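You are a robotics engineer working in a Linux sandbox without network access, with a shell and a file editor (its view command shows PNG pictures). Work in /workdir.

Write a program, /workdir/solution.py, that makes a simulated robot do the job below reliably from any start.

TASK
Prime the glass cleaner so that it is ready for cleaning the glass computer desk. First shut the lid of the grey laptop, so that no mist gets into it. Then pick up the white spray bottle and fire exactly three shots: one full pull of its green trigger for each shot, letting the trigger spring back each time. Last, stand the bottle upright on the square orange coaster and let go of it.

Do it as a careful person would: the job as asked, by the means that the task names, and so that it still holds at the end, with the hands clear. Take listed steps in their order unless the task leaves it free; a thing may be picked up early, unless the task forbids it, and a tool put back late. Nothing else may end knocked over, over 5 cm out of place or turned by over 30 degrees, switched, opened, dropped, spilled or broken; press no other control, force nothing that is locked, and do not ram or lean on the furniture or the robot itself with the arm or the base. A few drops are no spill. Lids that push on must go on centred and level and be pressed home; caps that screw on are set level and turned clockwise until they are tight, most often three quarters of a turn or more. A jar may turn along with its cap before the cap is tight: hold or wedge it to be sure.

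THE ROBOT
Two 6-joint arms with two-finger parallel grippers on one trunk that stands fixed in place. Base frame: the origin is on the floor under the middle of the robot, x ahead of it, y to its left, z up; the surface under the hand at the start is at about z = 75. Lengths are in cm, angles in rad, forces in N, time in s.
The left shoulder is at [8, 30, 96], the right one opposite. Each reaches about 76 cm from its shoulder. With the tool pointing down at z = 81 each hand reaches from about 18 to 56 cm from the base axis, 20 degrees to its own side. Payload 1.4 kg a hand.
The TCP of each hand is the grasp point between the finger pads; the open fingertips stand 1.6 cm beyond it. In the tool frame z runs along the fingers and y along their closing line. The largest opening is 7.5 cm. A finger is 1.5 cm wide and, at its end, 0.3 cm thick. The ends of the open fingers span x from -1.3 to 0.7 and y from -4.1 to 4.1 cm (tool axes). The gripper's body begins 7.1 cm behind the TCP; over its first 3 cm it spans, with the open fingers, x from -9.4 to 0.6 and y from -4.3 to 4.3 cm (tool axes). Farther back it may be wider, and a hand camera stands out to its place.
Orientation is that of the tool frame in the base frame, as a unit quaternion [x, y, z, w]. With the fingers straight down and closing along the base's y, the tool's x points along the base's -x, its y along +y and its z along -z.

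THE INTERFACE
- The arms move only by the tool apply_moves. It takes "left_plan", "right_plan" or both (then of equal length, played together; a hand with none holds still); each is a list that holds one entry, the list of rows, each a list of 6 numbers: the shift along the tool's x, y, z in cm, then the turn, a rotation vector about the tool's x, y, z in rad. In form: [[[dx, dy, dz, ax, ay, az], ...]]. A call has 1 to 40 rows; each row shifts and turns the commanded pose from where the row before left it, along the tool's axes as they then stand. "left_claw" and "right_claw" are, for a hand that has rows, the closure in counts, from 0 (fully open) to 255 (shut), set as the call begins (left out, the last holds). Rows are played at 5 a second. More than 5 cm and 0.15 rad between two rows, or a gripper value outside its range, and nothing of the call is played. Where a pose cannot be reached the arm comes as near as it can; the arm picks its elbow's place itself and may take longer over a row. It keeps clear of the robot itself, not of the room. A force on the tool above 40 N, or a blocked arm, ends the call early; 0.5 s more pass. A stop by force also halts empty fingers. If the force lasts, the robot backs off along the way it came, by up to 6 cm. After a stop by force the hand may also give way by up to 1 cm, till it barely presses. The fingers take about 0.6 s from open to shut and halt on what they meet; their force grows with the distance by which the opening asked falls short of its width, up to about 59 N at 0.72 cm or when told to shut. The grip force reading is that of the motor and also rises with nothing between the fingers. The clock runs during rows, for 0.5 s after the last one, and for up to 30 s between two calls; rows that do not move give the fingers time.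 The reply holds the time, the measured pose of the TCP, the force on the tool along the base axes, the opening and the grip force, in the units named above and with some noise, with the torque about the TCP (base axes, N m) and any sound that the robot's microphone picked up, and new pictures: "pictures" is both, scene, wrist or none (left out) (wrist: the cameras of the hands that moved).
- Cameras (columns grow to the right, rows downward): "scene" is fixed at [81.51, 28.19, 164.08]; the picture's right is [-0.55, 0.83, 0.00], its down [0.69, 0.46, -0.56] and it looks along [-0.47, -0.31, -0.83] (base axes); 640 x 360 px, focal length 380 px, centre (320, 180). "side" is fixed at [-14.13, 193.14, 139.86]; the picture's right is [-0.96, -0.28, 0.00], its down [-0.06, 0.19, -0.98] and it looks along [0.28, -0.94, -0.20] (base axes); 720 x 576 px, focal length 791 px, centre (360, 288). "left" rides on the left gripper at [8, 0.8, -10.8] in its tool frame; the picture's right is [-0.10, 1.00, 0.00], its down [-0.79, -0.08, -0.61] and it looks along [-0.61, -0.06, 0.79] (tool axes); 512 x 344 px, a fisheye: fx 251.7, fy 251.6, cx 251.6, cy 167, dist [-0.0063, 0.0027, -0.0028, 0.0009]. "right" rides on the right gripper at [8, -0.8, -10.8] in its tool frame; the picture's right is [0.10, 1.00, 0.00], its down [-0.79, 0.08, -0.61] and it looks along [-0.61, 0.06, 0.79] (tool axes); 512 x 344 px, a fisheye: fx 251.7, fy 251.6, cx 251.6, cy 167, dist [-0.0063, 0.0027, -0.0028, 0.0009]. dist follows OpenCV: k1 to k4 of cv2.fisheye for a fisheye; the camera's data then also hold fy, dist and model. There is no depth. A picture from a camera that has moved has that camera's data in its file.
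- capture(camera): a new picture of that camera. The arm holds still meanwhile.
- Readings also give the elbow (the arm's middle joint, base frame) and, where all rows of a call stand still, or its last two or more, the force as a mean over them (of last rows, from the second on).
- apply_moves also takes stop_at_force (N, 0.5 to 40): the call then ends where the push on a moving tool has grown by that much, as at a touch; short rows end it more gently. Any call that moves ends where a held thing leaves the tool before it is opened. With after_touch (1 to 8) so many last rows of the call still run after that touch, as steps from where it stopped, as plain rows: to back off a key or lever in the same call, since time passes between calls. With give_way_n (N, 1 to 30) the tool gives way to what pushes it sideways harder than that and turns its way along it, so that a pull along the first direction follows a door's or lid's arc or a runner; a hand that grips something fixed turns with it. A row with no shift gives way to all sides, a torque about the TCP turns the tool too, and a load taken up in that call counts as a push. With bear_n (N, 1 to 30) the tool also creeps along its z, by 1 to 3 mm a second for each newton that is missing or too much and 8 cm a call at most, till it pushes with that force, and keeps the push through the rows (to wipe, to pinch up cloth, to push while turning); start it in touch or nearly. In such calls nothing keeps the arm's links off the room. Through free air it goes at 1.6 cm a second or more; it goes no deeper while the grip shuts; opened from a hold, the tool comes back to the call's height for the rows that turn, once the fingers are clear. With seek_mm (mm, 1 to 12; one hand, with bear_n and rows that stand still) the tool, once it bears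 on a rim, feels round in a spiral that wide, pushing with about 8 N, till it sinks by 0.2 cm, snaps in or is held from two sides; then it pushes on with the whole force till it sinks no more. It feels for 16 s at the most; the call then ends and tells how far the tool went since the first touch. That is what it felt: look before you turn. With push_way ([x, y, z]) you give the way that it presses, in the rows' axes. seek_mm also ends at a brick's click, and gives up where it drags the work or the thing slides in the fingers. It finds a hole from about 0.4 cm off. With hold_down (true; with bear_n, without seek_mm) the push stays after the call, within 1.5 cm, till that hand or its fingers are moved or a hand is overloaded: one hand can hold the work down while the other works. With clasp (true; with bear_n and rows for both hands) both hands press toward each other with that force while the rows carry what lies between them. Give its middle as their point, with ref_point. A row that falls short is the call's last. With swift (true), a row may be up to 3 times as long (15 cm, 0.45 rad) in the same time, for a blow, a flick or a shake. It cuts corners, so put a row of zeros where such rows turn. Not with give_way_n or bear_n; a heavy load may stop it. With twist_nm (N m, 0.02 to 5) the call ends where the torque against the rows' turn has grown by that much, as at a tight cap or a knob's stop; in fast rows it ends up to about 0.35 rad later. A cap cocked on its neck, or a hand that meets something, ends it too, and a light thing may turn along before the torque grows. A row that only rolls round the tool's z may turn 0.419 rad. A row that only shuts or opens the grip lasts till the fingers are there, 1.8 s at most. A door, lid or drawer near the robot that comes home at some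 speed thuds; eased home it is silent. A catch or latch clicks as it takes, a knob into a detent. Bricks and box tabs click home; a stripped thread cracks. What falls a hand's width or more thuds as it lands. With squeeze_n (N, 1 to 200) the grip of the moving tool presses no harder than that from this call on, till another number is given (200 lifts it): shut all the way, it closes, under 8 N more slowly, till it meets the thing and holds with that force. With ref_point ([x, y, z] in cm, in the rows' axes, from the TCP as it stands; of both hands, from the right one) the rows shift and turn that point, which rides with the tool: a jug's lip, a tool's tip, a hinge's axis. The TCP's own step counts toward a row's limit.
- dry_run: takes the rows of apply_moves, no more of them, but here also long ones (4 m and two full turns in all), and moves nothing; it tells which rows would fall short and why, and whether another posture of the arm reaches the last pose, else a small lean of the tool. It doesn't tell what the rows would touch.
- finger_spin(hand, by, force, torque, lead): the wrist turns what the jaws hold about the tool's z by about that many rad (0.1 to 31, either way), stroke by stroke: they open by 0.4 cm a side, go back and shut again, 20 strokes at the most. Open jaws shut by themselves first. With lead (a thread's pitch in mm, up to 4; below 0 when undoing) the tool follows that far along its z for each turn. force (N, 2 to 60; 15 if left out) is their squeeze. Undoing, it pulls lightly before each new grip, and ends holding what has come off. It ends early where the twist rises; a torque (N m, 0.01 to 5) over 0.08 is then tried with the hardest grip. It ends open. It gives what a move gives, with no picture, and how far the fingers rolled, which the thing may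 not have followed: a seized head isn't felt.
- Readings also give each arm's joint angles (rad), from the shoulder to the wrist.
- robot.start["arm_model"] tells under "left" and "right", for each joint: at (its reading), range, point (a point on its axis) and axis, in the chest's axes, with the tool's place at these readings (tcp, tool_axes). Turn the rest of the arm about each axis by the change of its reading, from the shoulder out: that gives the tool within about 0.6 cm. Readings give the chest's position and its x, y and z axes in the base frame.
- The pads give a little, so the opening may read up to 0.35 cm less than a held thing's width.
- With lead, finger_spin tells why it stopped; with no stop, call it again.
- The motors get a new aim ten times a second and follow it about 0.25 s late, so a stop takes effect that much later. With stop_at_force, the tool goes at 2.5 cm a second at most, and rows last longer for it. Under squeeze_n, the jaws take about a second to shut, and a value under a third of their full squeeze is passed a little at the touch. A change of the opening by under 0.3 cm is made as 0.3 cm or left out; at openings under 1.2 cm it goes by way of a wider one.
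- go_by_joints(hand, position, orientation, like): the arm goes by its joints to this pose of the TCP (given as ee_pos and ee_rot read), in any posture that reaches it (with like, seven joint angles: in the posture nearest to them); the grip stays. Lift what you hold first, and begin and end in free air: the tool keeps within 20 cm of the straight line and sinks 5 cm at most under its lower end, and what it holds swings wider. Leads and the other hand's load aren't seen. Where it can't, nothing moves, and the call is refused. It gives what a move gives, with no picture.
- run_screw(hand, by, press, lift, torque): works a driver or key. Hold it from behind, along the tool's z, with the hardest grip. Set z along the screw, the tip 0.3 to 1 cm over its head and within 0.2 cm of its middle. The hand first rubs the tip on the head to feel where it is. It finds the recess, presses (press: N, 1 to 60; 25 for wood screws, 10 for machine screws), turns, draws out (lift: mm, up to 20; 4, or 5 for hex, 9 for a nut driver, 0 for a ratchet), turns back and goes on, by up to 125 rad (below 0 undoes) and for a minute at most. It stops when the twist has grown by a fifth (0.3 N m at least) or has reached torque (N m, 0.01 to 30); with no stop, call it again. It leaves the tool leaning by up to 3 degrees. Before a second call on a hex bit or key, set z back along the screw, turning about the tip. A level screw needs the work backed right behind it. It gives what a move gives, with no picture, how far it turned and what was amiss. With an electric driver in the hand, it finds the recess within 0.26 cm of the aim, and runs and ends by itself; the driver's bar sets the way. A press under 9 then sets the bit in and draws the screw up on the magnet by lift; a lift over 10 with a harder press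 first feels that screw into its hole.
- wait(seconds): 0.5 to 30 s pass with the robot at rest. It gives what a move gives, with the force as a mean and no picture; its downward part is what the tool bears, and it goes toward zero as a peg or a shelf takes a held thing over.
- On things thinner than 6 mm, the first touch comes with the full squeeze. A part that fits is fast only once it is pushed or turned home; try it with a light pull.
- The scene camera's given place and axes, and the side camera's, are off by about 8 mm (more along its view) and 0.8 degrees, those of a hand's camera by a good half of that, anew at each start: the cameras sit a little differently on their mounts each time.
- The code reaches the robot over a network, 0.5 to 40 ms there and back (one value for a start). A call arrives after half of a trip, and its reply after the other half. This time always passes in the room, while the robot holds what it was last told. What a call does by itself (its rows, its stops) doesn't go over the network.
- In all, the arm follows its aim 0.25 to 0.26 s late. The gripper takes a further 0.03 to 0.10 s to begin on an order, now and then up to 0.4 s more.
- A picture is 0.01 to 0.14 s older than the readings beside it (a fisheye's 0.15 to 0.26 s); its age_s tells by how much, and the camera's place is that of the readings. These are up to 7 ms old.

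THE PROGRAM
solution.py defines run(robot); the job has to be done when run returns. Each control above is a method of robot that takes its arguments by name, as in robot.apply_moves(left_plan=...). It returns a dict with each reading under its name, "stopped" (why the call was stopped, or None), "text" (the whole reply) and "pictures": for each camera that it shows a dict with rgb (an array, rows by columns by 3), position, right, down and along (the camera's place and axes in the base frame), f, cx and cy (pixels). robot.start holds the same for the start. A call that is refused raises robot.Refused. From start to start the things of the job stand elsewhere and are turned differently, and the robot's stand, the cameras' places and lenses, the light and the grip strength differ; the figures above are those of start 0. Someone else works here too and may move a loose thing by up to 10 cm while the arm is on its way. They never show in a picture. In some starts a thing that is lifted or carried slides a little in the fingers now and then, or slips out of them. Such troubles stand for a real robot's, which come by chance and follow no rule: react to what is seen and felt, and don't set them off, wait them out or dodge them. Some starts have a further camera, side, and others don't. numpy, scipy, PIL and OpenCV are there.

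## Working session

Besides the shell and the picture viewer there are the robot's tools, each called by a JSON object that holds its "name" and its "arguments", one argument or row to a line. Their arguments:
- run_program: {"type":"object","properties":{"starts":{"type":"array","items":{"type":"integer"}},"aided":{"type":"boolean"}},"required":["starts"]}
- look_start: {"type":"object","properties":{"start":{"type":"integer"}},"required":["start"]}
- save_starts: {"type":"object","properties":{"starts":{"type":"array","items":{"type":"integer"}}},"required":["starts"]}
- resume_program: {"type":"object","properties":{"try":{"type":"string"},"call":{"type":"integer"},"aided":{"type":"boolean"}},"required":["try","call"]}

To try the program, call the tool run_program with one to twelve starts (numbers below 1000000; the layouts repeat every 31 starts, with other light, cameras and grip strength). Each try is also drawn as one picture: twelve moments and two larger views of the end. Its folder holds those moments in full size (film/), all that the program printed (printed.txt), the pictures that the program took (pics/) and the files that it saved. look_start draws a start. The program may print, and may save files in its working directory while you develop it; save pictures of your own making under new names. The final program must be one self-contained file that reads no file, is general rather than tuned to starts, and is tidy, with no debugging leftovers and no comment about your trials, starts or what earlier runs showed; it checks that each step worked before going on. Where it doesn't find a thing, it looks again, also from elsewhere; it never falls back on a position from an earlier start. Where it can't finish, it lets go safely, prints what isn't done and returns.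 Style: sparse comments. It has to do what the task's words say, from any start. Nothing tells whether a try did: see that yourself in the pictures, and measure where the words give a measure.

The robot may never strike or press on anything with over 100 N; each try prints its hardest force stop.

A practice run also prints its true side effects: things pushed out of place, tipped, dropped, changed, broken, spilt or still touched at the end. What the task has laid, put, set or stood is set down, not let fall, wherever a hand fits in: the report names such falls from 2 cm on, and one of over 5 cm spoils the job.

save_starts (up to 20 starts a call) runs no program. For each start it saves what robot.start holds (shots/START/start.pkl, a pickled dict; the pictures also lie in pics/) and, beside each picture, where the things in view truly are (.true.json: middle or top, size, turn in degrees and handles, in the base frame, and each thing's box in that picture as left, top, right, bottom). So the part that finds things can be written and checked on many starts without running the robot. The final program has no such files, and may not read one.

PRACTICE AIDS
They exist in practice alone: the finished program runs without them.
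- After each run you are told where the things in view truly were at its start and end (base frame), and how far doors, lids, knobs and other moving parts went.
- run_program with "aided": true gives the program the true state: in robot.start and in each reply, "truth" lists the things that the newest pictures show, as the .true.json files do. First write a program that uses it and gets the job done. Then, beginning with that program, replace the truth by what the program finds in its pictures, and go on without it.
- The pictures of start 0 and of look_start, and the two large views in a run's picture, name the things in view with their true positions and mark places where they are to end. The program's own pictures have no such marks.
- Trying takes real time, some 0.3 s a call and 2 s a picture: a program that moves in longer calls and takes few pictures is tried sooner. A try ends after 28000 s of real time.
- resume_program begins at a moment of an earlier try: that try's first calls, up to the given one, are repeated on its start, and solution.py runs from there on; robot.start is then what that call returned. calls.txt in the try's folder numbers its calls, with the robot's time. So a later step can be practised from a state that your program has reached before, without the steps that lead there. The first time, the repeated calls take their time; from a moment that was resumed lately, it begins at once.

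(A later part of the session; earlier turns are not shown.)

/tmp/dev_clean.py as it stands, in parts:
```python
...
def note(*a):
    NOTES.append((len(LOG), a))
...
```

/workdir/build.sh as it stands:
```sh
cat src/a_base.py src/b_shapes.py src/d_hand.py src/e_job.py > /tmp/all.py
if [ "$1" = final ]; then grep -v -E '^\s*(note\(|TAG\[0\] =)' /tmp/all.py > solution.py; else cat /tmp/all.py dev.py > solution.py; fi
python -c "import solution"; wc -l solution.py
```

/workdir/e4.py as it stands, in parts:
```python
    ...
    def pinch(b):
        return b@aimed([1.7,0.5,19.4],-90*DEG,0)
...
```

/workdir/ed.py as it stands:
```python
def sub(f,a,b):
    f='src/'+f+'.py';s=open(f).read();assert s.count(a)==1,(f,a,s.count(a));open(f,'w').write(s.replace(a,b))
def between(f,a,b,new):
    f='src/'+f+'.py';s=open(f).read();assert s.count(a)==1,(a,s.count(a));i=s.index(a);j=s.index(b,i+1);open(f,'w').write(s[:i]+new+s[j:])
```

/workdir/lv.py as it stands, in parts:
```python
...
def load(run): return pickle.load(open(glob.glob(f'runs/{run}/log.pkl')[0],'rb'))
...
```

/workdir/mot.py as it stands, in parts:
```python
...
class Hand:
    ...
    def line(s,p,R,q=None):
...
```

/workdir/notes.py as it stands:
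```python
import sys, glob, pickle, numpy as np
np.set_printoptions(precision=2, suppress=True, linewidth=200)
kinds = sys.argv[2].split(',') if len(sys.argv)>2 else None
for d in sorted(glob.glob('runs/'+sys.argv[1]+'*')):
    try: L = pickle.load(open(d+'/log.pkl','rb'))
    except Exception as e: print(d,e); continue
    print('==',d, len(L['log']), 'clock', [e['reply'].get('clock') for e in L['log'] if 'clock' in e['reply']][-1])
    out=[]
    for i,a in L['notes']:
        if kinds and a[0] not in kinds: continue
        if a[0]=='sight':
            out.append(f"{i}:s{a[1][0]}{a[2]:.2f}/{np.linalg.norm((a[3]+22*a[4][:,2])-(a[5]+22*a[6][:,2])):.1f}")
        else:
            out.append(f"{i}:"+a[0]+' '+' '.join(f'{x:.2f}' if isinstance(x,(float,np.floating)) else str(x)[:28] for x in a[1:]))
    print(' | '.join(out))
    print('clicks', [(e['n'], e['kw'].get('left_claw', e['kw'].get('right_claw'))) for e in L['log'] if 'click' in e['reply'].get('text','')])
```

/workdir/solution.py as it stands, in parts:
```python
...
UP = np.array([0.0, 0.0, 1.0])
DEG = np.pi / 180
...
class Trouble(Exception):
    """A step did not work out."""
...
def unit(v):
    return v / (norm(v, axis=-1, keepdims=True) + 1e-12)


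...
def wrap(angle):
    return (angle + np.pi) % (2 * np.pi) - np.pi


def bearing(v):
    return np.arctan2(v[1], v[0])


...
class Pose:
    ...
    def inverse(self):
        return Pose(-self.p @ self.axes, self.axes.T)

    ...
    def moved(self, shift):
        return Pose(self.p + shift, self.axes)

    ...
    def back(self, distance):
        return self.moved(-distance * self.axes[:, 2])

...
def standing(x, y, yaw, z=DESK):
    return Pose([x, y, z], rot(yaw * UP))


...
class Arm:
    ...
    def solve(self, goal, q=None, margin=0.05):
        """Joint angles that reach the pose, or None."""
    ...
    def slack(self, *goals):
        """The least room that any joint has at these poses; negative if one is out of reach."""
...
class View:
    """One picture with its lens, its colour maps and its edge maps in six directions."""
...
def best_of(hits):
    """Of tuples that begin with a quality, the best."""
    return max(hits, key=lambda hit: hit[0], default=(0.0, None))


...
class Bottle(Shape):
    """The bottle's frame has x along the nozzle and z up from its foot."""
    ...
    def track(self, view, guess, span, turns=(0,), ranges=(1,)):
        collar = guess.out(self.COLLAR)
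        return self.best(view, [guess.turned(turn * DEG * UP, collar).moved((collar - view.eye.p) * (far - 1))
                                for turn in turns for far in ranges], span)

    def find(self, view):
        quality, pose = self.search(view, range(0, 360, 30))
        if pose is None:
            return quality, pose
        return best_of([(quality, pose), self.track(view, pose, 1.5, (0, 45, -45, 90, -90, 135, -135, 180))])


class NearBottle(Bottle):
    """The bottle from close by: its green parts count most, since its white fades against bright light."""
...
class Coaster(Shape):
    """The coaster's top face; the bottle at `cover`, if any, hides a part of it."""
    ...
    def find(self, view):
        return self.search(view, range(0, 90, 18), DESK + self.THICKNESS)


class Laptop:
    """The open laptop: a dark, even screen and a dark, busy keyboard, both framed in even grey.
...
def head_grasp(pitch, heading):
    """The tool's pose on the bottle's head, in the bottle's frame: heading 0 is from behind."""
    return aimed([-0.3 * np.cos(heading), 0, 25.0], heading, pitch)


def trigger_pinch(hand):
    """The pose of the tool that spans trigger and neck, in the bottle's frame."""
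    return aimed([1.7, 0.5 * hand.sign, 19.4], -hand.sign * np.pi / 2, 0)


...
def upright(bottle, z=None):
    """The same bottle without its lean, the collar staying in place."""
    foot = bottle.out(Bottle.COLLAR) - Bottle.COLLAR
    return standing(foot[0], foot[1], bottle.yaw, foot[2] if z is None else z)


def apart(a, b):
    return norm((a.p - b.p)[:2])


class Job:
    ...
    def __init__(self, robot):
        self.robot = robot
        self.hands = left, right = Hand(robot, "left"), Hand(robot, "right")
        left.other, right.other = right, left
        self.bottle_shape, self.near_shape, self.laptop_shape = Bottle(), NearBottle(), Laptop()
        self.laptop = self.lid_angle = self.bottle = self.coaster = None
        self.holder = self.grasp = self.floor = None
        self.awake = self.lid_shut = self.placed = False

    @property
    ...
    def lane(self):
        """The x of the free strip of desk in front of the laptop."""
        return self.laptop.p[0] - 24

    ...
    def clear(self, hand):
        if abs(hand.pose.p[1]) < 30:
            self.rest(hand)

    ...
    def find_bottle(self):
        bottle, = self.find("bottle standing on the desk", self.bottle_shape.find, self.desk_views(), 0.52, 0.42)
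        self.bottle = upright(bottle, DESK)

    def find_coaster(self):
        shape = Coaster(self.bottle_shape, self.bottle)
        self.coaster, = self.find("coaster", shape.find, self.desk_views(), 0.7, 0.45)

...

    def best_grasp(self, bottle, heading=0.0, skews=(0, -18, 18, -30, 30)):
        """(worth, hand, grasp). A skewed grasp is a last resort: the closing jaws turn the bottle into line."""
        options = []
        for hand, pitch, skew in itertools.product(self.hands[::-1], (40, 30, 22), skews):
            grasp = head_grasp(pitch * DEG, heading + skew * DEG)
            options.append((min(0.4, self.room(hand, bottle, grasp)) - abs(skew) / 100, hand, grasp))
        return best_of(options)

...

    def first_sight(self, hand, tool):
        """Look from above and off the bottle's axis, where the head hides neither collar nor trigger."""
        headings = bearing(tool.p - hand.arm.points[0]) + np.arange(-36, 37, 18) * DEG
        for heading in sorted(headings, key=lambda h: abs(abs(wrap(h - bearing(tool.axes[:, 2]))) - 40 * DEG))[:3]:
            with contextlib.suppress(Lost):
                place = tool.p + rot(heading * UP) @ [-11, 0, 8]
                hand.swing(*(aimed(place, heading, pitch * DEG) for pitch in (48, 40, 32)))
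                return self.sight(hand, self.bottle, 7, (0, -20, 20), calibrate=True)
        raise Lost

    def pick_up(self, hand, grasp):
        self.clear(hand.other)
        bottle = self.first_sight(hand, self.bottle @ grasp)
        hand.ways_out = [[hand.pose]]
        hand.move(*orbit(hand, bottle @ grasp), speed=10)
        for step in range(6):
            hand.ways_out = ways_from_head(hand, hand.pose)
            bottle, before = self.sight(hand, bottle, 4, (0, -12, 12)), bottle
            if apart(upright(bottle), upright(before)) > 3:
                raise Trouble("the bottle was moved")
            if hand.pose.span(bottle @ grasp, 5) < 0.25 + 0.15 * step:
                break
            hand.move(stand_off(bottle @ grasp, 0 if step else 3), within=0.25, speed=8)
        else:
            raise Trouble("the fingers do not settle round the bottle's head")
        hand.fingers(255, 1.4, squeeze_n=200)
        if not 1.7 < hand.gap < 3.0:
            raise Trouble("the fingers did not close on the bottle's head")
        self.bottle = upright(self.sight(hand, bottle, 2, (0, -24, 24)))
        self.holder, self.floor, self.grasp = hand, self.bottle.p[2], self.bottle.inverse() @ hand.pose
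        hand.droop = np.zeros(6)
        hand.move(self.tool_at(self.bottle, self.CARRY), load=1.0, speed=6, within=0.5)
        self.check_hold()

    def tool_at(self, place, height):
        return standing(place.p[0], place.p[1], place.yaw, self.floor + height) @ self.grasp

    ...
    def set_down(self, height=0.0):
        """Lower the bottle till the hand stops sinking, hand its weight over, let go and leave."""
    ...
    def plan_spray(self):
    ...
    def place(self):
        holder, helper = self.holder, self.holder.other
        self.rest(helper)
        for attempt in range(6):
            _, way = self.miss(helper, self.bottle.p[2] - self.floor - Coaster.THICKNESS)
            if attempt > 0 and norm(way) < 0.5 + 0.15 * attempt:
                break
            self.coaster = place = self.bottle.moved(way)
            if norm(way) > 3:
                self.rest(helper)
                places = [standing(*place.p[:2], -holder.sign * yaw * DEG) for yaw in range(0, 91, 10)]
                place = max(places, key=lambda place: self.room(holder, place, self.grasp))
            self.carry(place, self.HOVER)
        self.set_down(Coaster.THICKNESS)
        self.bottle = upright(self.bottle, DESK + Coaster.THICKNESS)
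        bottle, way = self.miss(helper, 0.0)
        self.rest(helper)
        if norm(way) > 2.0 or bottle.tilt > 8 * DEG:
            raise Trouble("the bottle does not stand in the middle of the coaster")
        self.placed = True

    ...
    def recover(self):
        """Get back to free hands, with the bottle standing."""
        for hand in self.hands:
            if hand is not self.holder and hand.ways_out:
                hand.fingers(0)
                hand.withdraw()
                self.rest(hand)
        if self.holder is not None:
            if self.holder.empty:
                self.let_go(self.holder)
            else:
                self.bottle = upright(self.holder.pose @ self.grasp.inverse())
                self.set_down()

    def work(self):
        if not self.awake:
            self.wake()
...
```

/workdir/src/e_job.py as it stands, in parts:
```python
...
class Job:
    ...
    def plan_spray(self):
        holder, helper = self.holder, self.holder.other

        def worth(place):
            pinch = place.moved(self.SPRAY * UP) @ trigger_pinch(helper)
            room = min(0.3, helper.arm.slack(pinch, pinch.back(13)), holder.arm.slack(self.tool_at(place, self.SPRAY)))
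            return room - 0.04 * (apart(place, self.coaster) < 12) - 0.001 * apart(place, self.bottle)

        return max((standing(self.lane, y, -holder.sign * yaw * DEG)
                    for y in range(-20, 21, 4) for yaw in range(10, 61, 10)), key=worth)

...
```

```bash
cd /workdir; cat > t42.py <<'E'
import json, glob, os, re, numpy as np
from PIL import Image
from multiprocessing import Pool
import solution as S
rows=np.load('layouts.npy')
def pic(f):
    j=json.load(open(f)); j['rgb']=np.array(Image.open(f[:-5]+'.png').convert('RGB')); return j
def one(d):
    s=int(d.split('start')[1]); L=rows[s%31]
    q,p,a=S.Laptop().find(S.View(pic(d+'/pics/015_left.json')))
    sc=sorted(glob.glob(d+'/pics/*_scene.json'))
    B=S.Bottle(); qc,c=S.Coaster(B).find(S.View(pic(sc[1])))
    return s,q,p.p[0]-L[1],(c.p[0]-L[6]) if c is not None else np.nan,L[6]-L[1]
if __name__=='__main__':
    R=np.array(Pool(4).map(one,sorted(glob.glob('runs/02[123]_start*'))))
    np.set_printoptions(suppress=True,precision=1,linewidth=200)
    print('laptop err',R[:,2],R[:,2].mean(),R[:,2].std()); print('coaster err',R[:,3],np.nanmean(R[:,3]),np.nanstd(R[:,3]))
    for name,l in [('laptop-24',R[:,2]-24),('coaster',R[:,3]+R[:,4]),('mean',(R[:,2]-22+R[:,3]+R[:,4])/2)]:
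        print(name,np.nanmin(l).round(1),np.nanmean(l).round(1),np.nanmax(l).round(1),np.nanstd(l).round(2))
E
nproc; OMP_NUM_THREADS=1 python3 t42.py
```

```text
2multiprocessing.pool.RemoteTraceback: 
"""
Traceback (most recent call last):
  File "/workdir/t42.py", line 10, in one
    q,p,a=S.Laptop().find(S.View(pic(d+'/pics/015_left.json')))
                                 ~~~^^^^^^^^^^^^^^^^^^^^^^^^^
  File "/workdir/t42.py", line 7, in pic
    j=json.load(open(f)); j['rgb']=np.array(Image.open(f[:-5]+'.png').convert('RGB')); return j
                ~~~~^^^
FileNotFoundError: [Errno 2] No such file or directory: 'runs/021_start5007/pics/015_left.json'
"""

The above exception was the direct cause of the following exception:

Traceback (most recent call last):
  File "/workdir/t42.py", line 15, in <module>
    R=np.array(Pool(4).map(one,sorted(glob.glob('runs/02[123]_start*'))))
               ~~~~~~~~~~~^^^^^^^^^^^^^^^^^^^^^^^^^^^^^^^^^^^^^^^^^^^^^^
FileNotFoundError: [Errno 2] No such file or directory: 'runs/021_start5007/pics/015_left.json'
```

```bash
cd /workdir; sed -i "s#pic(d+'/pics/015_left.json')#pic(sorted(glob.glob(d+'/pics/*_left.json'))[2])#; s/Pool(4)/Pool(2)/" t42.py; OMP_NUM_THREADS=1 python3 t42.py
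```

```text
laptop err [ 1.   0.   0.9 -0.9  1.5  0.2 -0.2 -0.4 -0.5 -0.2 -1.8 -0.8 -0.8 -2.  -0.2  1.6  0.5 -1.  -0.4  1.3  0.1  0.  -0.  -0.5  0.3 -1.1 -0.6  0.4  0.2 -0.6  0. ] -0.13346950714676056 0.8262890038205486
coaster err [ 0.2  0.3  0.7  0.4  1.1 -1.8 -0.9  0.4  1.1  1.6  1.1  0.4 -0.   0.2  1.9  0.1 -2.3 -0.6  1.9  0.4  0.6  0.3 -0.8  0.6  0.  -1.1  0.7  0.8  0.9 -0.   0.1] 0.26696010977322787 0.935775231022022
laptop-24 -26.0 -24.1 -22.4 0.83
coaster -26.1 -22.8 -20.8 1.41
mean -24.2 -22.5 -20.8 0.86
```

```bash
cd /workdir; cp -r src src_v3; python3 - <<'E'
from ed import *
sub('e_job','''        self.holder = self.grasp = self.floor = None
''','''        self.holder = self.grasp = self.floor = None
        self.holds = list(itertools.product((right, left), (40 * DEG, 30 * DEG, 22 * DEG)))
''')
sub('e_job','return self.laptop.p[0] - 24','return self.laptop.p[0] - 22.5')
between('e_job','    def best_grasp(self','    def first_sight(self','''    def berth(self, hand, grasp, spot):
        """(slack, place): the bottle at this spot, turned as suits the hand best."""
        places = (standing(*spot[:2], -hand.sign * yaw * DEG) for yaw in range(0, 91, 10))
        return max(((self.room(hand, place, grasp), place) for place in places), key=lambda option: option[0])

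    def reaches_coaster(self, hand, pitch):
        beyond = self.coaster.p + 2 * unit((self.coaster.p - hand.arm.points[0]) * [1, 1, 0])
        return self.berth(hand, head_grasp(pitch, 0), beyond)[0] > 0.25

    def best_grasp(self, bottle, holds, headings=(0,), skews=(0, -18, 18, -30, 30)):
        """(worth, hold, grasp). A skewed grasp is a last resort: the closing jaws turn the bottle into line."""
        best = (-np.inf,)
        for skew, heading, (hand, pitch) in itertools.product(skews, headings, holds):
            if best[0] < 0.4 - abs(skew) / 100:
                grasp = head_grasp(pitch, (heading + skew) * DEG)
                worth = min(0.4, self.room(hand, bottle, grasp)) - abs(skew) / 100
                best = best_of([best, (worth, (hand, pitch), grasp)])
        return best

    def plan_relay(self, holds):
        """A place where the holder can leave the bottle so that it can be taken from behind with one of the holds."""
        def worth(place):
            room = self.room(self.holder, place, self.grasp)
            if room > 0:
                room = min(room, self.best_grasp(place, holds, skews=(0,))[0])
            return room - (apart(place, self.coaster) < 13) - 0.002 * apart(place, self.bottle)

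        return max((standing(self.lane, y, self.holder.sign * yaw * DEG)
                    for y in range(-16, 15, 6) for yaw in (-15, 0, 15, *range(70, 115, 6))), key=worth)

    def take_bottle(self):
        """Pick the bottle up from behind its head with a hold that reaches the coaster, shifting it first if need be."""
        for _ in range(3):
            self.find_bottle()
            self.find_coaster()
            holds = [hold for hold in self.holds if self.reaches_coaster(*hold)]
            direct, any_way = self.best_grasp(self.bottle, holds), self.best_grasp(self.bottle, self.holds, (180, 0))
            note("grasp", direct[0], any_way[0], len(holds))
            if not holds or any_way[0] < -0.3:
                raise Trouble("the bottle or the coaster is out of reach")
            if direct[0] >= min(0.15, any_way[0]):
                return self.pick_up(*direct[1:])
            self.pick_up(*any_way[1:])
            self.carry(self.plan_relay(holds), self.HOVER)
            self.set_down()
        raise Trouble("the bottle will not turn within reach")

''')
sub('e_job','''    def pick_up(self, hand, grasp):
        self.clear(hand.other)
''','''    def pick_up(self, hold, grasp):
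        hand, self.hold = hold[0], hold
        note("hold", hand.side, round(hold[1] / DEG), round(bearing(grasp.axes[:, 2]) / DEG))
        self.clear(hand.other)
''')
sub('e_job','self.holder = self.grasp = self.floor = None','self.holder = self.hold = self.grasp = self.floor = None')
sub('e_job','''                places = [standing(*place.p[:2], -holder.sign * yaw * DEG) for yaw in range(0, 91, 10)]
                place = max(places, key=lambda place: self.room(holder, place, self.grasp))
''','''                _, place = self.berth(holder, self.grasp, place.p)
''')
sub('e_job','''                self.bottle = upright(self.holder.pose @ self.grasp.inverse())
                self.set_down()
''','''                bottle = upright(self.holder.pose @ self.grasp.inverse())
                self.bottle = bottle.moved([np.clip(self.lane - bottle.p[0], 0, 1.5), 0, 0])
                self.holds.sort(key=lambda hold: hold == self.hold)
                self.set_down()
''')
sub('e_job','''        """Get back to free hands, with the bottle standing."""''','''        """Free both hands, with the bottle standing away from the desk's edge; a hold that failed is tried last."""''')
E
sh build.sh; cat > t43.py <<'E'
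import pickle, numpy as np, glob, time, sys
import solution as S
from solution import *
from multiprocessing import Pool
rows=np.load('layouts.npy')
class H:
    def __init__(s,start,side): s.side=side; s.sign=1 if side=='left' else -1; s.arm=Arm(start,side)
def sim(args):
    s,seed=args
    start=pickle.load(open(f'shots/{s}/start.pkl','rb')); r=rows[s]
    job=Job.__new__(Job); job.hands=l,rt=(H(start,'left'),H(start,'right')); l.other,rt.other=rt,l
    job.holds=list(itertools.product((rt,l),(40*DEG,30*DEG,22*DEG))); job.floor=75
    job.laptop=standing(r[1],r[2],0); job.bottle=standing(r[3],r[4],(r[5]+180)*DEG); job.coaster=standing(r[6],r[7],0)
    if seed:
        g=np.random.default_rng(seed*100+s)
        job.bottle=standing(r[1]+g.uniform(-26,-16),r[4]+g.uniform(-10,10),g.uniform(-3.2,3.2)); job.coaster=standing(r[1]+g.uniform(-25,-20),r[7]+g.uniform(-10,10),0)
        job.laptop=standing(r[1]+g.normal(),r[2],0)
        if apart(job.bottle,job.coaster)<11: return None
    job.find_bottle=job.find_coaster=lambda:None
    out=[]; worst=[9]
    def pick(hold,grasp):
        job.holder,job.grasp=hold[0],grasp; h=round(bearing(grasp.axes[:,2])/DEG)
        rm=job.room(hold[0],job.bottle,grasp); worst.append(rm)
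        out.append(f'{hold[0].side[0]}{hold[1]/DEG:.0f}/{h}({rm:.2f})')
        g0=head_grasp(hold[1],0 if abs(h)<90 else np.pi); job.bottle=standing(*job.bottle.p[:2],job.bottle.yaw+wrap((h*DEG)-bearing(g0.axes[:,2]))); job.grasp=g0
    def carry(place,h):
        rm=job.room(job.holder,place,job.grasp); worst.append(rm)
        out.append(f'-> y{place.p[1]:.0f} yaw{place.yaw/DEG:.0f}({rm:.2f})'); job.bottle=place
    job.pick_up,job.carry,job.set_down=pick,carry,lambda:None
    t=time.process_time()
    try: job.take_bottle()
    except Trouble as e: return -1,f'{s} {seed} TROUBLE {e} {out} {job.bottle.p[:2].round()} {job.bottle.yaw/DEG:.0f} {job.coaster.p[:2].round()}'
    t=time.process_time()-t
    p=job.plan_spray(); hp=job.holder.other; pinch=p.moved(4*UP)@trigger_pinch(hp)
    a,b=hp.arm.slack(pinch,pinch.back(13)),job.holder.arm.slack(job.tool_at(p,4)); c=job.berth(job.holder,job.grasp,job.coaster.p)[0]
    return min(*worst,a,b,c),f'{s:2d} {" ".join(out)} | spray {p.p[0]:.0f},{p.p[1]:.0f} yaw{p.yaw/DEG:.0f} {a:.2f} {b:.2f} | berth {c:.2f} {t:.1f}s'
if __name__=='__main__':
    seeds=[int(a) for a in sys.argv[1:]]
    R=[r for r in Pool(2).map(sim,[(s,k) for k in seeds for s in range(31)]) if r]
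    for w,l in R:
        if seeds==[0] or w<0.2: print(l)
    print(len(R))
E
OMP_NUM_THREADS=1 python3 t43.py 0
```

```text
1224 solution.py
 0 r40/180(0.40) -> y-10 yaw-100(0.48) l30/0(0.57) | spray 42,20 yaw-10 0.53 0.85 | berth 0.86 4.0s
 1 l40/180(0.83) -> y-4 yaw88(0.50) r40/0(0.47) | spray 42,-4 yaw20 0.41 1.02 | berth 0.83 3.3s
 2 l40/0(0.60) | spray 46,-4 yaw-30 0.41 0.97 | berth 0.81 0.7s
 3 r40/0(0.77) | spray 42,-16 yaw10 0.49 1.02 | berth 0.90 0.5s
 4 r40/180(0.41) -> y-10 yaw-100(0.39) l40/0(0.48) | spray 36,16 yaw-10 0.44 0.96 | berth 0.79 4.2s
 5 r40/0(0.70) | spray 42,-20 yaw10 0.53 1.03 | berth 0.89 0.5s
 6 l22/180(0.92) -> y14 yaw94(0.06) r22/0(0.51) | spray 46,-12 yaw10 0.45 0.94 | berth 0.90 4.3s
 7 r40/180(0.69) -> y-10 yaw-100(0.39) l40/0(0.48) | spray 36,20 yaw-10 0.47 0.94 | berth 0.77 4.3s
 8 l30/0(0.72) | spray 42,0 yaw-20 0.36 1.13 | berth 0.82 0.7s
 9 l40/0(0.56) | spray 36,8 yaw-10 0.41 0.93 | berth 0.71 0.5s
10 r30/0(0.52) | spray 46,-8 yaw10 0.35 1.16 | berth 1.16 0.5s
11 l40/0(0.47) | spray 42,16 yaw-10 0.50 1.02 | berth 0.83 0.6s
12 r40/180(0.82) -> y-10 yaw-100(0.42) l22/0(0.38) | spray 46,-8 yaw-30 0.31 1.25 | berth 0.77 3.8s
13 r40/0(0.84) | spray 46,-16 yaw10 0.55 1.05 | berth 0.90 0.5s
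14 r40/0(0.71) | spray 36,-20 yaw10 0.47 0.94 | berth 0.71 0.5s
15 r22/0(0.31) | spray 46,-16 yaw10 0.55 0.88 | berth 1.12 0.8s
16 l30/180(0.86) -> y14 yaw106(0.52) r22/0(0.42) | spray 42,-16 yaw10 0.50 0.75 | berth 0.77 3.6s
17 r40/0(0.61) | spray 42,-12 yaw10 0.47 1.01 | berth 0.90 0.5s
18 l40/180(0.89) -> y-4 yaw88(0.50) r40/0(0.47) | spray 42,-4 yaw20 0.41 1.02 | berth 0.90 3.5s
19 r30/0(0.66) | spray 46,-4 yaw20 0.45 1.25 | berth 1.08 0.6s
20 l30/0(0.63) | spray 36,8 yaw-10 0.41 0.96 | berth 0.69 0.6s
21 l40/0(0.80) | spray 42,0 yaw-20 0.36 0.98 | berth 0.77 0.5s
22 l40/0(0.44) | spray 42,0 yaw-20 0.36 0.98 | berth 0.80 0.6s
23 r30/0(0.48) | spray 42,-12 yaw10 0.47 0.97 | berth 1.19 0.6s
24 r40/0(0.43) | spray 36,-8 yaw10 0.41 0.93 | berth 0.86 0.5s
25 l40/180(0.65) -> y-4 yaw88(0.50) r30/0(0.53) | spray 42,-4 yaw20 0.41 1.11 | berth 1.07 3.3s
26 r40/0(0.85) | spray 42,0 yaw20 0.36 0.98 | berth 0.86 0.6s
27 r40/0(0.71) | spray 42,-16 yaw10 0.50 1.02 | berth 0.90 0.5s
28 l40/180(0.76) -> y-4 yaw82(0.52) r40/0(0.48) | spray 36,-8 yaw10 0.41 0.93 | berth 0.90 3.2s
29 r40/180(0.69) -> y-4 yaw-94(0.39) l30/0(0.52) | spray 46,12 yaw-10 0.45 1.11 | berth 1.08 3.4s
30 l22/0(0.24) | spray 46,-8 yaw-30 0.31 1.25 | berth 0.73 0.9s
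31
```

```bash
cd /workdir; python3 -c "
import numpy as np; np.set_printoptions(suppress=True); print(np.load('layouts.npy')[[6,15,30,28]])"; OMP_NUM_THREADS=1 python3 t43.py 1 2 3 4; cat > t44.py <<'E'
import json, numpy as np, pickle
from PIL import Image
from solution import *
def pic(f):
    j=json.load(open(f+'.json')); j['rgb']=np.array(Image.open(f+'.png').convert('RGB')); return j
start=pickle.load(open('shots/28/start.pkl','rb')); arm=Arm(start,'left')
class h: sign=1
g=standing(35,-6,15*DEG,79)
for n in ['125','128','131']:
    q,b=NearBottle().track(View(pic(f'runs/021_start5019/pics/{n}_left')),g,7,(0,-15,15)); g=b
    goal=(b@trigger_pinch(h)).back(4); qq=arm.solve(goal)
    print(n,round(q,2),b.out(Bottle.COLLAR).round(1),'yaw',round(b.yaw/DEG),'tilt',round(b.tilt/DEG),goal.p.round(1),arm.slack(goal), None if qq is None else qq.round(2))
print(arm.low,arm.high)
E
python3 t44.py
```

```text
[[   6.    69.     9.7   48.1  -17.6  -61.    46.     0.3]
 [  15.    69.    14.7   51.7  -15.2 -101.    46.7   16.4]
 [  30.    69.    14.7   50.7  -18.6  110.    47.8   19.2]
 [  28.    59.     9.7   35.5   -2.9  -29.    36.3   10.1]]
13 r40/180(0.44) -> y-10 yaw-94(0.15) l22/0(0.38) | spray 49,-12 yaw-40 0.37 1.39 | berth 0.88 3.7s
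30 l30/180(0.63) -> y-10 yaw-15(-1.00) l30/0(0.87) | spray 47,-12 yaw-40 0.30 1.22 | berth 0.80 3.5s
15 l30/180(0.88) -> y-10 yaw-15(-1.00) l40/0(0.57) | spray 45,-8 yaw-30 0.30 0.92 | berth 0.81 3.6s
104
125 0.39 [ 34.3  -6.7 101.7] yaw 14 tilt 5 [35.1 -2.  98.9] 0.28727143235245123 [ 0.57  0.18  2.55 -1.25  0.81 -0.01]
128 0.39 [ 34.3  -6.3 102.3] yaw 8 tilt 10 [35.6 -2.1 99. ] -1.0 None
131 0.37 [ 34.2  -5.9 102.3] yaw 7 tilt 10 [35.6 -1.8 99.1] -1.0 None
[-2.58309 -1.53589  0.03491 -1.53589  0.03491 -2.05949] [3.01942 2.05949 3.05433 1.53589 3.10669 2.05949]
```

```bash
cd /workdir; python3 - <<'E'
from ed import *
between('e_job','    def plan_relay(self','    def take_bottle(self','''    def plan_relay(self, holds):
        """A place to leave the bottle where it can be taken from behind, if possible with one of these holds."""
        def worth(place):
            room = self.room(self.holder, place, self.grasp)
            if room > 0:
                direct, any_way = (self.best_grasp(place, some, skews=(0,))[0] for some in (holds, self.holds))
                room = min(room, max(direct, any_way - 0.4))
            return room - 0.6 * (apart(place, self.coaster) < 13) - 0.002 * apart(place, self.bottle)

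        return max((standing(self.lane, y, self.holder.sign * yaw * DEG)
                    for y in range(-17, 19, 5) for yaw in (-15, 0, 15, *range(70, 115, 6))), key=worth)

''')
sub('e_job','room = min(0.3, helper.arm.slack','room = min(0.5, helper.arm.slack')
sub('e_job','''"""Pick the bottle up from behind its head with a hold that reaches the coaster, shifting it first if need be."""''','''"""Take the bottle from behind its head with a hold that reaches the coaster; shift it first if need be."""''')
E
sh build.sh; OMP_NUM_THREADS=1 python3 t43.py 0 | grep -e '->' -e '^15' -e '^30' -e '^ 8' -e '^21' -e '^26' ; OMP_NUM_THREADS=1 python3 t43.py 1 2 3 4 5 6 7 8
```

```text
1225 solution.py
 0 r40/180(0.40) -> y-12 yaw-100(0.41) l30/0(0.56) | spray 42,20 yaw-10 0.53 0.85 | berth 0.86 6.3s
 1 l40/180(0.83) -> y-2 yaw88(0.49) r40/0(0.53) | spray 42,-20 yaw10 0.53 1.03 | berth 0.83 4.8s
 4 r40/180(0.41) -> y-12 yaw-100(0.36) l40/0(0.44) | spray 36,20 yaw-60 0.47 0.68 | berth 0.79 7.0s
 6 l22/180(0.92) -> y-7 yaw82(0.41) r40/0(0.45) | spray 46,-16 yaw10 0.55 1.05 | berth 0.90 6.8s
 7 r40/180(0.69) -> y-12 yaw-100(0.36) l40/0(0.44) | spray 36,20 yaw-60 0.47 0.68 | berth 0.77 7.1s
 8 l30/0(0.72) | spray 42,20 yaw-10 0.53 0.85 | berth 0.82 0.6s
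12 r40/180(0.82) -> y-7 yaw-100(0.51) l22/0(0.39) | spray 46,20 yaw-10 0.60 0.83 | berth 0.77 5.6s
15 r22/0(0.31) | spray 46,-16 yaw10 0.55 0.88 | berth 1.12 0.7s
16 l30/180(0.86) -> y13 yaw100(0.43) r30/0(0.49) | spray 42,-16 yaw10 0.50 0.90 | berth 0.92 5.6s
18 l40/180(0.89) -> y-7 yaw88(0.48) r30/0(0.46) | spray 42,-20 yaw10 0.53 0.85 | berth 1.16 5.0s
21 l40/0(0.80) | spray 42,20 yaw-10 0.53 1.03 | berth 0.77 0.5s
25 l40/180(0.65) -> y-7 yaw88(0.48) r30/0(0.46) | spray 42,-20 yaw10 0.53 0.85 | berth 1.07 4.8s
26 r40/0(0.85) | spray 42,-20 yaw10 0.53 1.03 | berth 0.86 0.5s
28 l40/180(0.76) -> y-7 yaw82(0.55) r40/0(0.44) | spray 36,-20 yaw60 0.47 0.68 | berth 0.90 4.9s
29 r40/180(0.69) -> y-7 yaw-100(0.51) l22/0(0.39) | spray 46,16 yaw-10 0.55 0.88 | berth 0.98 5.3s
30 l22/0(0.24) | spray 46,4 yaw-20 0.45 1.08 | berth 0.73 0.8s
29 r40/180(0.50) -> y-12 yaw-94(0.18) l22/0(0.52) | spray 46,16 yaw-10 0.55 0.86 | berth 0.91 5.7s
30 l30/180(0.63) -> y-2 yaw82(0.18) r40/0(0.49) -> y-2 yaw15(0.81) l30/0(0.56) | spray 47,12 yaw-20 0.48 1.10 | berth 0.80 9.1s
15 4 TROUBLE the bottle will not turn within reach ['l30/180(0.88)', '-> y-7 yaw82(0.43)', 'l30/180(0.43)', '-> y-7 yaw82(0.43)', 'l30/180(0.43)', '-> y-7 yaw82(0.43)'] [45. -7.] 82 [47. 23.]
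209
```

```bash
cd /workdir; python3 - <<'E'
from ed import *
sub('e_job','self.holds, (180, 0))','self.holds, (0, 180))')
sub('e_job','room = min(0.5, helper.arm.slack','room = min(0.45, helper.arm.slack')
sub('e_job','for yaw in range(10, 61, 10)), key=worth)','for yaw in range(10, 41, 10)), key=worth)')
E
sh build.sh; OMP_NUM_THREADS=1 python3 t43.py 0 | sed 's/.*| spray//' | cut -d'|' -f1 | sort | uniq -c | tr '\n' ';' ; OMP_NUM_THREADS=1 python3 t43.py 1 2 3 4 5 6 7 8 9 10 11 12; cat notes.py | head -30
```

```text
1225 solution.py
      3  36,-20 yaw10 0.47 0.94 ;      1  36,20 yaw-10 0.46 0.75 ;      3  36,20 yaw-10 0.47 0.94 ;      3  42,-12 yaw10 0.47 0.97 ;      3  42,-12 yaw10 0.47 1.01 ;      1  42,-16 yaw10 0.49 1.02 ;      1  42,-16 yaw10 0.50 0.90 ;      1  42,-16 yaw10 0.50 1.02 ;      1  42,-20 yaw10 0.53 1.03 ;      1  42,12 yaw-10 0.47 0.97 ;      2  42,12 yaw-10 0.47 1.01 ;      1  42,16 yaw-10 0.50 1.02 ;      1  42,20 yaw-10 0.53 0.85 ;      1  46,-12 yaw10 0.45 1.03 ;      1  46,-16 yaw10 0.55 0.88 ;      1  46,-16 yaw10 0.55 1.05 ;      1  46,-4 yaw-30 0.41 0.97 ;      1  46,-8 yaw20 0.46 1.15 ;      1  46,-8 yaw20 0.46 1.16 ;      1  46,12 yaw-10 0.45 0.94 ;      1  46,20 yaw-10 0.60 0.83 ;      1  46,4 yaw-20 0.45 1.08 ;      1 31;
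Still running in the background as job /tmp/bash_jobs.1000/f6eb86a057a9 (pid 6944).
```

```bash
cat /tmp/bash_jobs.1000/f6eb86a057a9/stdout | tail -n +2 | cut -c1-2000 | tail -32 | cut -c1-220 | tail -n +2
```

```text
30 l30/180(0.63) -> y-2 yaw82(0.18) r40/0(0.49) -> y-2 yaw15(0.81) l30/0(0.56) | spray 47,4 yaw-20 0.46 1.27 | berth 0.80 8.6s
13 r40/180(0.78) -> y-12 yaw-94(0.17) l22/0(0.51) | spray 47,16 yaw-10 0.55 0.88 | berth 0.93 6.4s
13 r40/180(0.56) -> y-12 yaw-94(0.15) l22/0(0.51) | spray 47,20 yaw-10 0.62 0.86 | berth 0.89 6.4s
15 r40/180(0.51) -> y-7 yaw-94(0.19) l22/0(0.44) | spray 49,-4 yaw-30 0.42 1.36 | berth 0.73 6.1s
315
import sys, glob, pickle, numpy as np
np.set_printoptions(precision=2, suppress=True, linewidth=200)
kinds = sys.argv[2].split(',') if len(sys.argv)>2 else None
for d in sorted(glob.glob('runs/'+sys.argv[1]+'*')):
    try: L = pickle.load(open(d+'/log.pkl','rb'))
    except Exception as e: print(d,e); continue
    print('==',d, len(L['log']), 'clock', [e['reply'].get('clock') for e in L['log'] if 'clock' in e['reply']][-1])
    out=[]
    for i,a in L['notes']:
        if kinds and a[0] not in kinds: continue
        if a[0]=='sight':
            out.append(f"{i}:s{a[1][0]}{a[2]:.2f}/{np.linalg.norm((a[3]+22*a[4][:,2])-(a[5]+22*a[6][:,2])):.1f}")
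        else:
            out.append(f"{i}:"+a[0]+' '+' '.join(f'{x:.2f}' if isinstance(x,(float,np.floating)) else str(x)[:28] for x in a[1:]))
    print(' | '.join(out))
    print('clicks', [(e['n'], e['kw'].get('left_claw', e['kw'].get('right_claw'))) for e in L['log'] if 'click' in e['reply'].get('text','')])
```

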